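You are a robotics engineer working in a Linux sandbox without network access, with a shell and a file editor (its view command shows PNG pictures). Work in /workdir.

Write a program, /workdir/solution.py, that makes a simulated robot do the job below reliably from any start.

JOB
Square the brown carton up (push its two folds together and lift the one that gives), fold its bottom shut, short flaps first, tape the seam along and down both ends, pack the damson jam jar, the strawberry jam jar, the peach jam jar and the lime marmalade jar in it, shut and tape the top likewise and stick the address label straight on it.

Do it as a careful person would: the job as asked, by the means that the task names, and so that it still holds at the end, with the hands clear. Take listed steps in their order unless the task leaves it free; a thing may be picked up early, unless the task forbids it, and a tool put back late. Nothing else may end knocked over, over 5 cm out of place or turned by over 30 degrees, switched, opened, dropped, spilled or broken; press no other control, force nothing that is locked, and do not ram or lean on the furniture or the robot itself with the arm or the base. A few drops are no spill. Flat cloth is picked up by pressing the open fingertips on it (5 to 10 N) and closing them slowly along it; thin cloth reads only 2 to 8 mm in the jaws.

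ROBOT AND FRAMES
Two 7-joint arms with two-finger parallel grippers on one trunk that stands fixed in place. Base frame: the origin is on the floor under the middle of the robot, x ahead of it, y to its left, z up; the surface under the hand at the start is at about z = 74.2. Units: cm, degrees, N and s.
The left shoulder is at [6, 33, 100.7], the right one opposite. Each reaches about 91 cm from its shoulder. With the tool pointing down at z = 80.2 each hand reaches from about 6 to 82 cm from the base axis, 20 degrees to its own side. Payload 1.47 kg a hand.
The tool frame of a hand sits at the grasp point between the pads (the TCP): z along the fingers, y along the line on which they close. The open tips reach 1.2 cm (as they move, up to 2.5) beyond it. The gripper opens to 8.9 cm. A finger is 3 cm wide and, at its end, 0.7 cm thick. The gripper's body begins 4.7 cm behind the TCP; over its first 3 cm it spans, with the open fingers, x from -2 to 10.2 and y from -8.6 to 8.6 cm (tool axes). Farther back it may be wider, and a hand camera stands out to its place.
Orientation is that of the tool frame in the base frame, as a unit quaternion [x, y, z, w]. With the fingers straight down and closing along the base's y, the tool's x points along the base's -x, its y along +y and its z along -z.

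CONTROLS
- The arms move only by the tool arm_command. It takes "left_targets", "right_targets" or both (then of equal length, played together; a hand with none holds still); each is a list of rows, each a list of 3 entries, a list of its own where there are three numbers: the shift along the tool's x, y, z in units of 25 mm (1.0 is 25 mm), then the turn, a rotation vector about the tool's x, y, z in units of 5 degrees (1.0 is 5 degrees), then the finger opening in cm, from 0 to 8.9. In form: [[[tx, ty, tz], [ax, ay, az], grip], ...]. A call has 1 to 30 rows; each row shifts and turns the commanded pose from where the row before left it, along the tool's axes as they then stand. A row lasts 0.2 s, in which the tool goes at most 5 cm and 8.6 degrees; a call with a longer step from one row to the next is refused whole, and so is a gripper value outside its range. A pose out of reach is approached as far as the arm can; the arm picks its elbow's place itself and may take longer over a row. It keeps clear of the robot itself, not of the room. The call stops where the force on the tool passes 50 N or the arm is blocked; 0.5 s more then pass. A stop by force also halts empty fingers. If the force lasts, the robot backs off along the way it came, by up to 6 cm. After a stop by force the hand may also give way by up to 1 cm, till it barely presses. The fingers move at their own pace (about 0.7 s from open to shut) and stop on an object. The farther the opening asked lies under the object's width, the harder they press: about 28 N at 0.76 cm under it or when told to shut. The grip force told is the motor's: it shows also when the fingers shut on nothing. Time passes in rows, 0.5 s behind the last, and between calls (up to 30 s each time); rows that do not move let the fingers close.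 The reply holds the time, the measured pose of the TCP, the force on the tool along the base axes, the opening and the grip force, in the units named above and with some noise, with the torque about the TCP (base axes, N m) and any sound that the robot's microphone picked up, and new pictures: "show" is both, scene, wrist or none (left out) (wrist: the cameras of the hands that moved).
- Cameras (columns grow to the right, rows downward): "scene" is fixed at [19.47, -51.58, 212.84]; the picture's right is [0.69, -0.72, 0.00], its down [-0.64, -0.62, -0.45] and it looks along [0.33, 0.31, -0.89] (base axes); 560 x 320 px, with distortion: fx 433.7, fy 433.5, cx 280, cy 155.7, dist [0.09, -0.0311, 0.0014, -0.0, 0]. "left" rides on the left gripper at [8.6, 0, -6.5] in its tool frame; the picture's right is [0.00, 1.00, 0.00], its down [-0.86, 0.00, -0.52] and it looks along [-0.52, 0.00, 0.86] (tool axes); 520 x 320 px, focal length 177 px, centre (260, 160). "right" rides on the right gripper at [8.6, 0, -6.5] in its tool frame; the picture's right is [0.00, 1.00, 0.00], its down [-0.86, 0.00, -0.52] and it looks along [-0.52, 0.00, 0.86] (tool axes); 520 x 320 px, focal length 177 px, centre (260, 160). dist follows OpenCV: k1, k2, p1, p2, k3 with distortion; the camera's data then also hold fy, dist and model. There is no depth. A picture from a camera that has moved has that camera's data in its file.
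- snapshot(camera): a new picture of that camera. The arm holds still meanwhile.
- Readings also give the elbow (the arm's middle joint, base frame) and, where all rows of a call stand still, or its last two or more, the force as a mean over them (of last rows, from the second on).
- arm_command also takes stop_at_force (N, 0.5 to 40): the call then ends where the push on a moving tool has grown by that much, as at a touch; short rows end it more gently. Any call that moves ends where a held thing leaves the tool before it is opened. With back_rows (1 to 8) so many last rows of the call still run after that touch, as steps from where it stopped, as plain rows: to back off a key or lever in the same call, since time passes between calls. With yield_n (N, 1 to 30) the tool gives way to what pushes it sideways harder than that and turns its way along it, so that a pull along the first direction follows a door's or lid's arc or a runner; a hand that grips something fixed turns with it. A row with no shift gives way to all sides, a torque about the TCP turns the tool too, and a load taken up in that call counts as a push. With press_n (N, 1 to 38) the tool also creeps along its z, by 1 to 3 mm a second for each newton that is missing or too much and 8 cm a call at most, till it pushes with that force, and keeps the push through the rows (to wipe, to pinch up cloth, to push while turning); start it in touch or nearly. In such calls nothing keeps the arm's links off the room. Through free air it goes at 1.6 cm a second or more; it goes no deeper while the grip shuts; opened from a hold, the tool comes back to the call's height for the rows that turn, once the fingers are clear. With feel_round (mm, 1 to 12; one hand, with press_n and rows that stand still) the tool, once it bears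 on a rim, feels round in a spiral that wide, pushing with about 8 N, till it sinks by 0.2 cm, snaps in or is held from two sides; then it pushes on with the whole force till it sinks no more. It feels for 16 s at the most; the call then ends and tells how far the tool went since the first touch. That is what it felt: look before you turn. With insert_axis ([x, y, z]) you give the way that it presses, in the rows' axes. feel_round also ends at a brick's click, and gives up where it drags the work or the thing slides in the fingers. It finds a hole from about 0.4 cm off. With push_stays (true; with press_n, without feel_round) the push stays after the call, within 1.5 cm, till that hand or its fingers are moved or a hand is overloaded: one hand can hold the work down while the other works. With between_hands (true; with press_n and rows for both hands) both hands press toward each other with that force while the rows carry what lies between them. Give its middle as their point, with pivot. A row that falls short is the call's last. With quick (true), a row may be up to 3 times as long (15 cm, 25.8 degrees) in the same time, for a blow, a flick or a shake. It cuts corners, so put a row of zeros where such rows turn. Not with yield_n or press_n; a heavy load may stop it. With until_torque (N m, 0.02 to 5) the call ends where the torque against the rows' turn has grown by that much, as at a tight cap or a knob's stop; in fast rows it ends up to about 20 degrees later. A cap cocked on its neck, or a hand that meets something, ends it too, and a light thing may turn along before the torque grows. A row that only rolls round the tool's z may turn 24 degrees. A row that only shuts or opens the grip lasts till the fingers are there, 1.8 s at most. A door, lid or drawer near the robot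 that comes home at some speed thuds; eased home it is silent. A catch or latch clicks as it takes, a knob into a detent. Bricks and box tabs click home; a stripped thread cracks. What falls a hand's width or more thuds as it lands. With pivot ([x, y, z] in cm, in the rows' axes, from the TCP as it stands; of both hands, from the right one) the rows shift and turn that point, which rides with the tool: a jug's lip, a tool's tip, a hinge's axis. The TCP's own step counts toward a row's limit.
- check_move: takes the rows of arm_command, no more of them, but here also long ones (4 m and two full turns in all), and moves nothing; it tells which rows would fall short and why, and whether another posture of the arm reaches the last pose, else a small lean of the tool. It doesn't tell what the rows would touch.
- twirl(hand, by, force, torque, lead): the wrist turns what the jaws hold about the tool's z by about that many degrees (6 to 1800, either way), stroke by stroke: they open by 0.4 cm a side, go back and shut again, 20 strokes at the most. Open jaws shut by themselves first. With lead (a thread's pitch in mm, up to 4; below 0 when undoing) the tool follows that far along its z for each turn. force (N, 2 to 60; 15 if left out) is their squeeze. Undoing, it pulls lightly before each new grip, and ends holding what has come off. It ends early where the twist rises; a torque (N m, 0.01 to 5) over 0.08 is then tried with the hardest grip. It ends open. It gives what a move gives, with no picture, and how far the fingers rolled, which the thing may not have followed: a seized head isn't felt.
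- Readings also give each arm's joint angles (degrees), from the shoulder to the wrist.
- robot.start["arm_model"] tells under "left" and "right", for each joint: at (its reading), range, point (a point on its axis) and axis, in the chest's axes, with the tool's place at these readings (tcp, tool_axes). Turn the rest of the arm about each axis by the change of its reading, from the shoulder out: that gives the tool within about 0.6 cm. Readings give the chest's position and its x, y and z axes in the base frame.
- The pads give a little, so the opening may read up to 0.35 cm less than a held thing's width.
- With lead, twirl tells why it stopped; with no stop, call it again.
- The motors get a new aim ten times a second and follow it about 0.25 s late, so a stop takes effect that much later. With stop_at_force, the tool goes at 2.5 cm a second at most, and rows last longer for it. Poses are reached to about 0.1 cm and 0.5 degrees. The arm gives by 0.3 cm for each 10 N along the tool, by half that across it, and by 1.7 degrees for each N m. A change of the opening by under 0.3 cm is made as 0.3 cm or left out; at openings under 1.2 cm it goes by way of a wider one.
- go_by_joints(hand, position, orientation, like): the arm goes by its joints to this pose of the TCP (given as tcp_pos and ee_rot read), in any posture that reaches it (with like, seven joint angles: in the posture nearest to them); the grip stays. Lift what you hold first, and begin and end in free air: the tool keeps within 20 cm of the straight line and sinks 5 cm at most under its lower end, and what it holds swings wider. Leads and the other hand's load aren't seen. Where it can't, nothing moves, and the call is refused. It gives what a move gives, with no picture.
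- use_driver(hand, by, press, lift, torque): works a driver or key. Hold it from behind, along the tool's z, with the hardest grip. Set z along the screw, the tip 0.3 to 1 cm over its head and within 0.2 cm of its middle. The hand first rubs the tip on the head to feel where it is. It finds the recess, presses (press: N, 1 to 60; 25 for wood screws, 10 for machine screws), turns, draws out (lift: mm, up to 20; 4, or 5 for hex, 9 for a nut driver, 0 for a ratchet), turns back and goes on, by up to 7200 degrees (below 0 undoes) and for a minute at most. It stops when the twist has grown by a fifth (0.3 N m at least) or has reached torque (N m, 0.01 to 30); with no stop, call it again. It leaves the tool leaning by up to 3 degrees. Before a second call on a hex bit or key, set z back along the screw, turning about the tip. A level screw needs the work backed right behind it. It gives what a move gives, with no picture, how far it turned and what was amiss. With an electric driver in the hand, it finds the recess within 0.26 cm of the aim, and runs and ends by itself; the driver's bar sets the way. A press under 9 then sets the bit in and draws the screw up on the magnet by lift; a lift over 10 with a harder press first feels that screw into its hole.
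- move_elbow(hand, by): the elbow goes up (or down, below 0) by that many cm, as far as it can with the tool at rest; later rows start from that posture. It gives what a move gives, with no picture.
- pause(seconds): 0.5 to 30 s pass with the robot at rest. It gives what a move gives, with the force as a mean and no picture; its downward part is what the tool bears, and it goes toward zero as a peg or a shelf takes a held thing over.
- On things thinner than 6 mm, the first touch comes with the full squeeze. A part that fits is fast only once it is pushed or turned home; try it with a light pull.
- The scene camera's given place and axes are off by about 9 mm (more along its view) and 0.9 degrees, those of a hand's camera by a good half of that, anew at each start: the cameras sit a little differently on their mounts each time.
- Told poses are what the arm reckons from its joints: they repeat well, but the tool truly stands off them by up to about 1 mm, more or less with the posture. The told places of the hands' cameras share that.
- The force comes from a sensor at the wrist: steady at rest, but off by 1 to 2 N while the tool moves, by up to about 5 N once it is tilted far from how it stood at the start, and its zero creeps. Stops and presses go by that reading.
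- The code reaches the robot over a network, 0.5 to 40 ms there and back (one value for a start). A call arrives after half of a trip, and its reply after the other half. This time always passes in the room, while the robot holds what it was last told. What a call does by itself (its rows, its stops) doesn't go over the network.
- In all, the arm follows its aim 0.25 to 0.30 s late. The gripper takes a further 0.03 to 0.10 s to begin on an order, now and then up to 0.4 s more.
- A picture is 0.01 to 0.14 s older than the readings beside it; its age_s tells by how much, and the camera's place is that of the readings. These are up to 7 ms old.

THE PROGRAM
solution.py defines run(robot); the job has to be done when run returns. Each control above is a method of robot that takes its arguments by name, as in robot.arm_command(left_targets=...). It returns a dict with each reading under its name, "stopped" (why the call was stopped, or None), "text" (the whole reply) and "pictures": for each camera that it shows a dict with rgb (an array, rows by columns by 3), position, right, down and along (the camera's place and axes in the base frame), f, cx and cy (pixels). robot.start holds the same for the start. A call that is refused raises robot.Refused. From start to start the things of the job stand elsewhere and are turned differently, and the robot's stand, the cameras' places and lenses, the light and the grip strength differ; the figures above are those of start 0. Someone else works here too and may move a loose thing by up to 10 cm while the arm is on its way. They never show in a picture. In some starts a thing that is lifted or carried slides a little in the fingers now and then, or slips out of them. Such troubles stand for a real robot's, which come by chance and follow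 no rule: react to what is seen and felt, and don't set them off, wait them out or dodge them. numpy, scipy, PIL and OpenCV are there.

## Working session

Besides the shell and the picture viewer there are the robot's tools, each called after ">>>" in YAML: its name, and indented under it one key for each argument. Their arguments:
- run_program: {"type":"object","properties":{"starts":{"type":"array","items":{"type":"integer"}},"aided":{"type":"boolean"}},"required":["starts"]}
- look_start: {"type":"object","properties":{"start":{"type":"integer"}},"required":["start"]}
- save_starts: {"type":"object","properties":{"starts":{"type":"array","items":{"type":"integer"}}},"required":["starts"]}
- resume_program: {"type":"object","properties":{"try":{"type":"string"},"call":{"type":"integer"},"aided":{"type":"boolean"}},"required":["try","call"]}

Start 0 reads:
clock: 0.0
left_tcp_pos: [39.82, 23.61, 107.85]
left_ee_rot: [0.001, 1.0, -0.002, 0.001]
left_contact_force: [0.0, 0.0, 0.0]
left_torque: [0.0, 0.0, 0.0]
left_gripper_width: 8.88
left_finger_force: 0.1
left_joint angles: [36.0, -26.0, -16.0, 122.5, -6.9, 82.5, -157.6]
left_elbow: [0.11, 39.11, 129.19]
right_tcp_pos: [44.43, -12.96, 104.95]
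right_ee_rot: [0.0, 1.0, 0.0, 0.0]
right_contact_force: [0.0, 0.0, 0.0]
right_torque: [0.0, 0.0, 0.0]
right_gripper_width: 8.88
right_finger_force: 0.1
right_joint angles: [55.6, -9.9, -25.7, 112.9, -4.4, 76.1, -148.7]
right_elbow: [7.71, -34.6, 130.4]
chest position: [0.01, 0.0, 100.69]
chest axes: [[1.0, 0.0, 0.0], [0.0, 1.0, 0.0], [0.0, 0.0, 1.0]]
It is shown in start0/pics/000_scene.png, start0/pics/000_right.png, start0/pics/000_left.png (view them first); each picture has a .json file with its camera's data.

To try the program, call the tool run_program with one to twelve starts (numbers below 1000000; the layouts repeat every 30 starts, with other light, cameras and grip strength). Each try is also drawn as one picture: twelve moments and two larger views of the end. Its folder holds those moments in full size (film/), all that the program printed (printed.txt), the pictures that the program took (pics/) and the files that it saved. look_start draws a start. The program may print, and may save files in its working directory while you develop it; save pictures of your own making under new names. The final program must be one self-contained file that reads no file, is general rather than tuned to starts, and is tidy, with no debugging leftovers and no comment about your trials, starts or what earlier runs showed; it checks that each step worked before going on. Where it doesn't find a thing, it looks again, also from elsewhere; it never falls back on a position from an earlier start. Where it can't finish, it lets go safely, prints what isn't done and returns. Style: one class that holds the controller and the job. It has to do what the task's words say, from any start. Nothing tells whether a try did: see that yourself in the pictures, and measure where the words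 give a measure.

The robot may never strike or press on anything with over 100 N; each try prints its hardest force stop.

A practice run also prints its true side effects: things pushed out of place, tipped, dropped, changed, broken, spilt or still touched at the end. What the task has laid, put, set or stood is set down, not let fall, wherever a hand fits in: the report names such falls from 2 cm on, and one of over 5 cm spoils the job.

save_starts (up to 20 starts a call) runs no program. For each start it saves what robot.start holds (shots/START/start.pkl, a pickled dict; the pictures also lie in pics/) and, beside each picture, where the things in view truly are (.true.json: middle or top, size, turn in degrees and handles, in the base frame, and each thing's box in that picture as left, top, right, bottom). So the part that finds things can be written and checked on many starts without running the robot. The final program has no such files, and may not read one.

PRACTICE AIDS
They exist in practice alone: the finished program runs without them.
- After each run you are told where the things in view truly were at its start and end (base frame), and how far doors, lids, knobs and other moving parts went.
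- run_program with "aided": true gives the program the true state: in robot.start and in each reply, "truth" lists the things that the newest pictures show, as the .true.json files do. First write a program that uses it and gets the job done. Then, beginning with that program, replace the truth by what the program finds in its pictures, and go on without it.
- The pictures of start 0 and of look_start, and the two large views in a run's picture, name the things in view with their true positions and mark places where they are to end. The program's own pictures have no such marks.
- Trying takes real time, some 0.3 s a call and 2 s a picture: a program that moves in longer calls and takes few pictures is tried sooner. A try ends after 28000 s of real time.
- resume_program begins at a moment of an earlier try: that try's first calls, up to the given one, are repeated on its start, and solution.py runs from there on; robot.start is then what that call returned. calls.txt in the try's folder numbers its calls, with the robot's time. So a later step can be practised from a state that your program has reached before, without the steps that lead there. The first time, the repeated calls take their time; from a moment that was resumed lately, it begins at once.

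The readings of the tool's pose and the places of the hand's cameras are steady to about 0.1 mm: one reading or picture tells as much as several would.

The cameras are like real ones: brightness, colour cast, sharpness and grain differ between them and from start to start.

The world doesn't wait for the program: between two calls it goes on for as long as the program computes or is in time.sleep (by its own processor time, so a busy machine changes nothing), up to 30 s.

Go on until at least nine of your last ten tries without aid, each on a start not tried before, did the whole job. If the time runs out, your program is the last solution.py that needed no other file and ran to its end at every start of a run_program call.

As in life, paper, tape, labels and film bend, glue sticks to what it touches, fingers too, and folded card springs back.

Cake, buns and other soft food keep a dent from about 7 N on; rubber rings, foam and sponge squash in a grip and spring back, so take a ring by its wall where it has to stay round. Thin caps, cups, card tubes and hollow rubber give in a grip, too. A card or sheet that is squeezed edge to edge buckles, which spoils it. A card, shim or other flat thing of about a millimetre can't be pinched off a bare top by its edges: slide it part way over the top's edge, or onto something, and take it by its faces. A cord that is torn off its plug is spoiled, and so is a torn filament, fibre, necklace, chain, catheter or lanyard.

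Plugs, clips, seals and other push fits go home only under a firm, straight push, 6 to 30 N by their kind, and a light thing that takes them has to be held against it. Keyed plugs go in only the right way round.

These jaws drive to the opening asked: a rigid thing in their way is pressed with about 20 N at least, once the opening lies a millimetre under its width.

```bash
cd /workdir; ls -laR . | head -50; nproc; free -g; python3 -c "import sys, numpy, scipy, cv2; print(sys.version, numpy.__version__, scipy.__version__, cv2.__version__)"; for f in start0/pics/*.json; do echo $f; cat $f; echo; done
```

```text
.:
total 16
drwxr-xr-x  4 agent agent 4096 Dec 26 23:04 .
drwxr-xr-x 22 root  root  4096 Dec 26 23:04 ..
drwxr-xr-x  2 agent agent 4096 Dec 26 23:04 pics
drwxr-xr-x  3 agent agent 4096 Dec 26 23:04 start0

./pics:
total 8
drwxr-xr-x 2 agent agent 4096 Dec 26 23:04 .
drwxr-xr-x 4 agent agent 4096 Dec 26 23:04 ..

./start0:
total 12
drwxr-xr-x 3 agent agent 4096 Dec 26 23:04 .
drwxr-xr-x 4 agent agent 4096 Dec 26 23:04 ..
drwxr-xr-x 2 agent agent 4096 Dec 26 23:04 pics

./start0/pics:
total 828
drwxr-xr-x 2 agent agent   4096 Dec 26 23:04 .
drwxr-xr-x 3 agent agent   4096 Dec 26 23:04 ..
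-rw-r--r-- 1 agent agent    194 Jan  1  1970 000_left.json
-rw-r--r-- 1 agent agent 248320 Jan  1  1970 000_left.png
-rw-r--r-- 1 agent agent    194 Jan  1  1970 000_right.json
-rw-r--r-- 1 agent agent 279382 Jan  1  1970 000_right.png
-rw-r--r-- 1 agent agent    271 Jan  1  1970 000_scene.json
-rw-r--r-- 1 agent agent 291011 Jan  1  1970 000_scene.png
2
               total        used        free      shared  buff/cache   available
Mem:               3           0           3           0           0           3
Swap:              0           0           0
3.13.15 (main, Aug  5 2026, 12:25:43) [GCC 15.3.0] 2.3.5 1.16.1 4.12.0
start0/pics/000_left.json
{"position": [31.24, 23.65, 114.25], "right": [0.0007, 1.0, -0.0021], "down": [0.8554, 0.0005, 0.5181], "along": [0.5181, -0.0022, -0.8554], "f": 177.4, "cx": 260.0, "cy": 160.0, "age_s": 0.018}
start0/pics/000_right.json
{"position": [35.72, -12.94, 111.54], "right": [0.0001, 1.0, 0.0004], "down": [0.8562, -0.0004, 0.5166], "along": [0.5166, 0.0003, -0.8562], "f": 177.4, "cx": 260.0, "cy": 160.0, "age_s": 0.036}
start0/pics/000_scene.json
{"position": [19.47, -51.58, 212.84], "right": [0.6941, -0.7199, 0.0], "down": [-0.6422, -0.6192, -0.4518], "along": [0.3252, 0.3136, -0.8921], "f": 433.7, "cx": 280.0, "cy": 155.7, "fy": 433.5, "dist": [0.09, -0.0311, 0.0014, -0.0, 0], "model": "radial", "age_s": 0.098}
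```

View /workdir/start0/pics/000_scene.png

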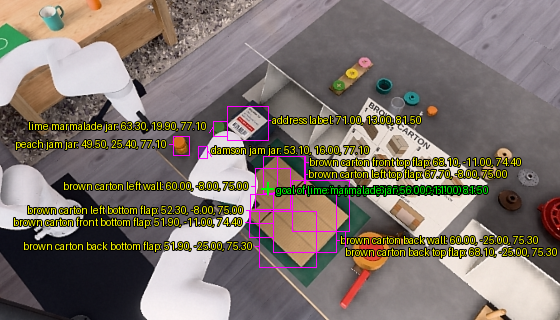

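View /workdir/start0/pics/000_right.png

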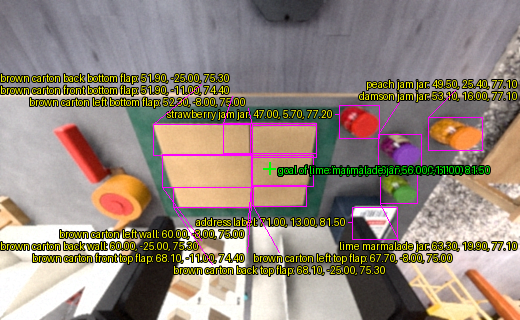

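View /workdir/start0/pics/000_left.png

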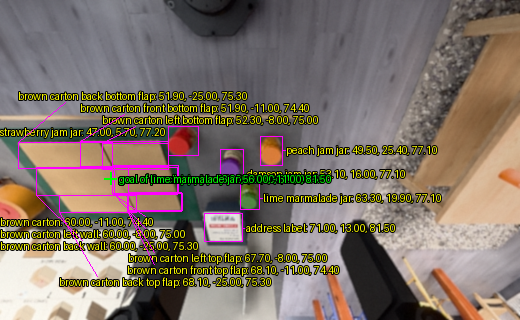

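>>> save_starts:
  starts: [0,1,2,3,4,5,6,7,8,9,10,11,12,13,14,15,16,17,18,19]

```text
shots/0: start.pkl, pics/000_scene.true.json, pics/000_right.true.json, pics/000_left.true.json
shots/1: start.pkl, pics/000_scene.true.json, pics/000_right.true.json, pics/000_left.true.json
shots/2: start.pkl, pics/000_scene.true.json, pics/000_right.true.json, pics/000_left.true.json
shots/3: start.pkl, pics/000_scene.true.json, pics/000_right.true.json, pics/000_left.true.json
shots/4: start.pkl, pics/000_scene.true.json, pics/000_right.true.json, pics/000_left.true.json
shots/5: start.pkl, pics/000_scene.true.json, pics/000_right.true.json, pics/000_left.true.json
shots/6: start.pkl, pics/000_scene.true.json, pics/000_right.true.json, pics/000_left.true.json
shots/7: start.pkl, pics/000_scene.true.json, pics/000_right.true.json, pics/000_left.true.json
shots/8: start.pkl, pics/000_scene.true.json, pics/000_right.true.json, pics/000_left.true.json
shots/9: start.pkl, pics/000_scene.true.json, pics/000_right.true.json, pics/000_left.true.json
shots/10: start.pkl, pics/000_scene.true.json, pics/000_right.true.json, pics/000_left.true.json
shots/11: start.pkl, pics/000_scene.true.json, pics/000_right.true.json, pics/000_left.true.json
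shots/12: start.pkl, pics/000_scene.true.json, pics/000_right.true.json, pics/000_left.true.json
shots/13: start.pkl, pics/000_scene.true.json, pics/000_right.true.json, pics/000_left.true.json
shots/14: start.pkl, pics/000_scene.true.json, pics/000_right.true.json, pics/000_left.true.json
shots/15: start.pkl, pics/000_scene.true.json, pics/000_right.true.json, pics/000_left.true.json
shots/16: start.pkl, pics/000_scene.true.json, pics/000_right.true.json, pics/000_left.true.json
shots/17: start.pkl, pics/000_scene.true.json, pics/000_right.true.json, pics/000_left.true.json
shots/18: start.pkl, pics/000_scene.true.json, pics/000_right.true.json, pics/000_left.true.json
shots/19: start.pkl, pics/000_scene.true.json, pics/000_right.true.json, pics/000_left.true.json
```

>>> look_start:
  start: 1

```text
clock: 0.0
left_tcp_pos: [40.98, 21.32, 109.23]
left_ee_rot: [0.001, 1.0, 0.0, -0.001]
left_contact_force: [0.0, 0.0, 0.0]
left_torque: [0.0, 0.0, 0.0]
left_gripper_width: 8.88
left_finger_force: 0.1
left_joint angles: [53.3, -24.2, -27.2, 116.9, -10.9, 85.1, -151.0]
left_elbow: [3.3, 40.69, 129.31]
right_tcp_pos: [42.48, -18.27, 101.94]
right_ee_rot: [0.0, 1.0, 0.0, 0.001]
right_contact_force: [0.0, 0.0, 0.0]
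right_torque: [0.0, 0.0, 0.0]
right_gripper_width: 8.88
right_finger_force: 0.0
right_joint angles: [81.5, -27.4, -49.7, 124.2, -21.4, 75.4, -139.1]
right_elbow: [8.38, -43.92, 128.29]
chest position: [0.01, -0.0, 100.69]
chest axes: [[1.0, -0.0002, 0.0], [0.0002, 1.0, 0.0], [0.0, 0.0, 1.0]]
pictures: runs/002_start1/pics/000_scene.png, runs/002_start1/pics/000_right.png, runs/002_start1/pics/000_left.png
```

>>> save_starts:
  starts: [20,21,22,23,24,25,26,27,28,29]

```text
shots/20: start.pkl, pics/000_scene.true.json, pics/000_right.true.json, pics/000_left.true.json
shots/21: start.pkl, pics/000_scene.true.json, pics/000_right.true.json, pics/000_left.true.json
shots/22: start.pkl, pics/000_scene.true.json, pics/000_right.true.json, pics/000_left.true.json
shots/23: start.pkl, pics/000_scene.true.json, pics/000_right.true.json, pics/000_left.true.json
shots/24: start.pkl, pics/000_scene.true.json, pics/000_right.true.json, pics/000_left.true.json
shots/25: start.pkl, pics/000_scene.true.json, pics/000_right.true.json, pics/000_left.true.json
shots/26: start.pkl, pics/000_scene.true.json, pics/000_right.true.json, pics/000_left.true.json
shots/27: start.pkl, pics/000_scene.true.json, pics/000_right.true.json, pics/000_left.true.json
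shots/28: start.pkl, pics/000_scene.true.json, pics/000_right.true.json, pics/000_left.true.json
shots/29: start.pkl, pics/000_scene.true.json, pics/000_right.true.json, pics/000_left.true.json
```

```bash
cd /workdir; ls -R shots/0; cat shots/0/pics/000_scene.true.json; echo; cat shots/0/pics/000_right.true.json; python3 -c "
import pickle
d=pickle.load(open('shots/0/start.pkl','rb'))
for k,v in d.items():
    if k=='pictures':
        for c,p in v.items(): print(c,{a:(b if a!='rgb' else b.shape) for a,b in p.items()})
    else: print(k,':',v)
"
```

```text
shots/0:
pics
start.pkl

shots/0/pics:
000_left.json
000_left.png
000_left.true.json
000_right.json
000_right.png
000_right.true.json
000_scene.json
000_scene.png
000_scene.true.json
{"time_s": 0.0, "things": [{"name": "brown carton", "centre": [60.0, -11.0, 74.4], "size": [20.0, 9.1, 0.4], "yaw": -90.0, "tilt": 0, "foot_top_z": [74.2, 74.5]}, {"name": "damson jam jar", "centre": [53.1, 16.0, 77.1], "size": [5.0, 5.0, 6.2], "yaw": -117.0, "tilt": 0, "foot_top_z": [74.0, 80.2], "box": [198, 146, 207, 158]}, {"name": "brown carton inside", "top": [56.0, -11.0, 81.5], "size": [18.8, 12.8], "yaw": -90.0}, {"name": "strawberry jam jar", "centre": [47.0, 5.7, 77.2], "size": [5.0, 5.0, 6.2], "yaw": 133.0, "tilt": 4, "foot_top_z": [73.9, 80.5]}, {"name": "peach jam jar", "centre": [49.5, 25.4, 77.1], "size": [5.0, 5.0, 6.2], "yaw": 138.0, "tilt": 0, "foot_top_z": [74.0, 80.2], "box": [173, 136, 189, 155]}, {"name": "lime marmalade jar", "centre": [63.3, 19.9, 77.1], "size": [5.0, 5.0, 6.2], "yaw": 174.0, "tilt": 0, "foot_top_z": [74.0, 80.2], "box": [213, 121, 227, 136]}, {"name": "address label", "centre": [71.0, 13.0, 81.5], "size": [9.2, 11.4, 0.0], "yaw": -90.0, "tilt": 0, "foot_top_z": [81.4, 81.6], "box": [227, 106,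 268, 140]}, {"name": "brown carton left bottom flap", "centre": [52.3, -8.0, 75.0], "handles": [[49.5, -10.2, 75.1]], "moves": "turns", "axis": [0.0, -1.0, 0.03], "pivot": [55.8, -8.0, 75.0], "now": 0.0, "shut_open": [90.0, 0.0], "box": [250, 194, 273, 223]}, {"name": "brown carton front bottom flap", "centre": [51.9, -11.0, 74.4], "handles": [[49.1, -7.8, 74.4]], "moves": "turns", "axis": [0.0, 1.0, 0.0], "pivot": [55.4, -11.0, 74.4], "now": 0.0, "shut_open": [90.0, 0.0], "box": [249, 211, 273, 237]}, {"name": "brown carton back bottom flap", "centre": [51.9, -25.0, 75.3], "handles": [[49.1, -28.2, 75.3]], "moves": "turns", "axis": [0.0, -1.0, 0.0], "pivot": [55.4, -25.0, 75.3], "now": 0.0, "shut_open": [90.0, 0.0], "box": [259, 211, 316, 267]}, {"name": "brown carton left wall", "centre": [60.0, -8.0, 75.0], "moves": "turns", "axis": [-1.0, 0.0, 0.0], "pivot": [60.0, -15.0, 75.1], "now": 2.0, "shut_open": [90.0, 0.0], "box": [255, 168, 290, 209]}, {"name": "brown carton back wall", "centre": [60.0, -25.0, 75.3], "moves": "turns", "axis": [-1.0, 0.0, 0.0], "pivot": [60.0, -35.0, 75.1], "now": 178.0, "shut_open": [90.0, 0.0], "box": [273, 192, 336, 252]}, {"name": "brown carton left top flap", "centre": [67.7, -8.0, 75.0], "handles": [[70.5, -8.0, 75.0]], "moves": "turns", "axis": [0.0, 1.0, -0.03], "pivot": [64.2, -8.0, 75.0], "now": 0.0, "shut_open": [90.0, 0.0], "box": [263, 156, 304, 193]}, {"name": "brown carton front top flap", "centre": [68.1, -11.0, 74.4], "handles": [[70.9, -11.0, 74.4]], "moves": "turns", "axis": [0.0, -1.0, 0.0], "pivot": [64.6, -11.0, 74.4], "now": 0.0, "shut_open": [90.0, 0.0], "box": [277, 156, 305, 193]}, {"name": "brown carton back top flap", "centre": [68.1, -25.0, 75.3], "handles": [[70.9, -25.0, 75.3]], "moves": "turns", "axis": [0.0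, 1.0, 0.0], "pivot": [64.6, -25.0, 75.3], "now": 0.0, "shut_open": [90.0, 0.0], "box": [292, 180, 349, 231]}]}
{"time_s": 0.0, "things": [{"name": "brown carton", "centre": [60.0, -11.0, 74.4], "size": [20.0, 9.1, 0.4], "yaw": -90.0, "tilt": 0, "foot_top_z": [74.2, 74.5]}, {"name": "damson jam jar", "centre": [53.1, 16.0, 77.1], "size": [5.0, 5.0, 6.2], "yaw": -117.0, "tilt": 0, "foot_top_z": [74.0, 80.2], "box": [378, 134, 421, 166]}, {"name": "brown carton inside", "top": [56.0, -11.0, 81.5], "size": [18.8, 12.8], "yaw": -90.0}, {"name": "strawberry jam jar", "centre": [47.0, 5.7, 77.2], "size": [5.0, 5.0, 6.2], "yaw": 133.0, "tilt": 4, "foot_top_z": [73.9, 80.5], "box": [339, 105, 379, 138]}, {"name": "peach jam jar", "centre": [49.5, 25.4, 77.1], "size": [5.0, 5.0, 6.2], "yaw": 138.0, "tilt": 0, "foot_top_z": [74.0, 80.2], "box": [428, 117, 482, 150]}, {"name": "lime marmalade jar", "centre": [63.3, 19.9, 77.1], "size": [5.0, 5.0, 6.2], "yaw": 174.0, "tilt": 0, "foot_top_z": [74.0, 80.2], "box": [380, 172, 417, 203]}, {"name": "address label", "centre": [71.0, 13.0, 81.5], "size": [9.2, 11.4, 0.0], "yaw": -90.0, "tilt": 0, "foot_top_z": [81.4, 81.6], "box": [352, 207, 397, 239]}, {"name": "brown carton left bottom flap", "centre": [52.3, -8.0, 75.0], "handles": [[49.5, -10.2, 75.1]], "moves": "turns", "axis": [0.0, -1.0, 0.03], "pivot": [55.8, -8.0, 75.0], "now": 0.0, "shut_open": [90.0, 0.0], "box": [252, 125, 316, 157]}, {"name": "brown carton front bottom flap", "centre": [51.9, -11.0, 74.4], "handles": [[49.1, -7.8, 74.4]], "moves": "turns", "axis": [0.0, 1.0, 0.0], "pivot": [55.4, -11.0, 74.4], "now": 0.0, "shut_open": [90.0, 0.0], "box": [223, 123, 316, 153]}, {"name": "brown carton back bottom flap", "centre": [51.9, -25.0, 75.3], "handles": [[49.1, -28.2, 75.3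]], "moves": "turns", "axis": [0.0, -1.0, 0.0], "pivot": [55.4, -25.0, 75.3], "now": 0.0, "shut_open": [90.0, 0.0], "box": [153, 124, 250, 155]}, {"name": "brown carton left wall", "centre": [60.0, -8.0, 75.0], "moves": "turns", "axis": [-1.0, 0.0, 0.0], "pivot": [60.0, -15.0, 75.1], "now": 2.0, "shut_open": [90.0, 0.0], "box": [251, 155, 313, 186]}, {"name": "brown carton back wall", "centre": [60.0, -25.0, 75.3], "moves": "turns", "axis": [-1.0, 0.0, 0.0], "pivot": [60.0, -35.0, 75.1], "now": 178.0, "shut_open": [90.0, 0.0], "box": [162, 154, 252, 187]}, {"name": "brown carton left top flap", "centre": [67.7, -8.0, 75.0], "handles": [[70.5, -8.0, 75.0]], "moves": "turns", "axis": [0.0, 1.0, -0.03], "pivot": [64.2, -8.0, 75.0], "now": 0.0, "shut_open": [90.0, 0.0], "box": [253, 185, 306, 206]}, {"name": "brown carton front top flap", "centre": [68.1, -11.0, 74.4], "handles": [[70.9, -11.0, 74.4]], "moves": "turns", "axis": [0.0, -1.0, 0.0], "pivot": [64.6, -11.0, 74.4], "now": 0.0, "shut_open": [90.0, 0.0], "box": [251, 186, 253, 205]}, {"name": "brown carton back top flap", "centre": [68.1, -25.0, 75.3], "handles": [[70.9, -25.0, 75.3]], "moves": "turns", "axis": [0.0, 1.0, 0.0], "pivot": [64.6, -25.0, 75.3], "now": 0.0, "shut_open": [90.0, 0.0], "box": [173, 187, 251, 207]}]}stopped : None
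text : clock: 0.0
left_tcp_pos: [39.82, 23.61, 107.85]
left_ee_rot: [0.001, 1.0, -0.002, 0.001]
left_contact_force: [0.0, 0.0, 0.0]
left_torque: [0.0, 0.0, 0.0]
left_gripper_width: 8.88
left_finger_force: 0.1
left_joint angles: [36.0, -26.0, -16.0, 122.5, -6.9, 82.5, -157.6]
left_elbow: [0.11, 39.11, 129.19]
right_tcp_pos: [44.43, -12.96, 104.95]
right_ee_rot: [0.0, 1.0, 0.0, 0.0]
right_contact_force: [0.0, 0.0, 0.0]
right_torque: [0.0, 0.0, 0.0]
right_gripper_width: 8.88
right_finger_force: 0.1
right_joint angles: [55.6, -9.9, -25.7, 112.9, -4.4, 76.1, -148.7]
right_elbow: [7.71, -34.6, 130.4]
chest position: [0.01, 0.0, 100.69]
chest axes: [[1.0, 0.0, 0.0], [0.0, 1.0, 0.0], [0.0, 0.0, 1.0]]
clock : 0.0
left_tcp_pos : [39.82, 23.61, 107.85]
left_ee_rot : [0.001, 1.0, -0.002, 0.001]
left_contact_force : [0.0, 0.0, 0.0]
left_torque : [0.0, 0.0, 0.0]
left_gripper_width : 8.88
left_finger_force : 0.1
left_joint angles : [36.0, -26.0, -16.0, 122.5, -6.9, 82.5, -157.6]
left_elbow : [0.11, 39.11, 129.19]
right_tcp_pos : [44.43, -12.96, 104.95]
right_ee_rot : [0.0, 1.0, 0.0, 0.0]
right_contact_force : [0.0, 0.0, 0.0]
right_torque : [0.0, 0.0, 0.0]
right_gripper_width : 8.88
right_finger_force : 0.1
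right_joint angles : [55.6, -9.9, -25.7, 112.9, -4.4, 76.1, -148.7]
right_elbow : [7.71, -34.6, 130.4]
chest position : [0.01, 0.0, 100.69]
chest axes : [[1.0, 0.0, 0.0], [0.0, 1.0, 0.0], [0.0, 0.0, 1.0]]
scene {'position': array([ 19.47, -51.58, 212.84]), 'right': array([ 0.6941, -0.7199,  0.    ]), 'down': array([-0.6422, -0.6192, -0.4518]), 'along': array([ 0.3252,  0.3136, -0.8921]), 'f': 433.7, 'cx': 280.0, 'cy': 155.7, 'fy': 433.5, 'dist': array([ 0.09  , -0.0311,  0.0014, -0.    ,  0.    ]), 'model': 'radial', 'age_s': 0.098, 'rgb': (320, 560, 3)}
right {'position': array([ 35.72, -12.94, 111.54]), 'right': array([1.e-04, 1.e+00, 4.e-04]), 'down': array([ 8.562e-01, -4.000e-04,  5.166e-01]), 'along': array([ 5.166e-01,  3.000e-04, -8.562e-01]), 'f': 177.4, 'cx': 260.0, 'cy': 160.0, 'age_s': 0.036, 'rgb': (320, 520, 3)}
left {'position': array([ 31.24,  23.65, 114.25]), 'right': array([ 7.0e-04,  1.0e+00, -2.1e-03]), 'down': array([8.554e-01, 5.000e-04, 5.181e-01]), 'along': array([ 0.5181, -0.0022, -0.8554]), 'f': 177.4, 'cx': 260.0, 'cy': 160.0, 'age_s': 0.018, 'rgb': (320, 520, 3)}
arm_model : {'left': {'at': [35.99, -26.03, -15.97, 122.53, -6.88, 82.54, -157.6], 'range': [[-175.0, 175.0], [-116.0, 118.0], [-175.0, 175.0], [-3.0, 181.0], [-175.0, 175.0], [-95.0, 178.0], [-175.0, 175.0]], 'point': [[6.0, 33.0, 0.0], [6.0, 33.0, 0.0], [-4.41, 40.56, 26.33], [0.11, 39.06, 28.54], [32.77, 26.57, 31.81], [32.77, 26.57, 31.81], [39.81, 23.65, 22.13]], 'axis': [[0.0, 0.0, -1.0], [0.5876, 0.8091, 0.0], [0.3551, -0.2579, -0.8985], [0.365, 0.9231, -0.1207], [-0.9166, 0.3791, 0.1274], [0.382, 0.9242, -0.0019], [-0.0015, 0.0027, 1.0]], 'slides': [False, False, False, False, False, False, False], 'tcp': [39.83, 23.61, 7.15], 'tool_axes': [[-1.0, 0.0009, -0.0015], [0.0009, 1.0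, -0.0027], [0.0015, -0.0027, -1.0]]}, 'right': {'at': [55.58, -9.95, -25.68, 112.93, -4.42, 76.1, -148.67], 'range': [[-175.0, 175.0], [-116.0, 118.0], [-175.0, 175.0], [-3.0, 181.0], [-175.0, 175.0], [-95.0, 178.0], [-175.0, 175.0]], 'point': [[6.0, -33.0, 0.0], [6.0, -33.0, 0.0], [3.14, -37.17, 28.86], [7.65, -34.62, 29.68], [37.95, -16.89, 28.94], [37.95, -16.89, 28.94], [44.45, -12.94, 19.24]], 'axis': [[0.0, 0.0, 1.0], [-0.8249, 0.5653, 0.0], [-0.0976, -0.1425, 0.985], [-0.5022, 0.8615, 0.0748], [0.8294, 0.5043, -0.2404], [-0.5195, 0.8544, 0.0001], [-0.0002, 0.0, -1.0]], 'slides': [False, False, False, False, False, False, False], 'tcp': [44.44, -12.94, 4.26], 'tool_axes': [[-1.0, 0.0006, 0.0002], [0.0005, 1.0, 0.0], [-0.0002, 0.0, -1.0]]}}
```

```bash
cd /workdir; mkdir -p v; python3 -c "
from PIL import Image
for c in ['scene','right','left']:
    im=Image.open(f'shots/0/pics/000_{c}.png'); im.resize((im.width*3,im.height*3),Image.LANCZOS).save(f'v/s0_{c}.png')
"
```

```text
(no output)
```

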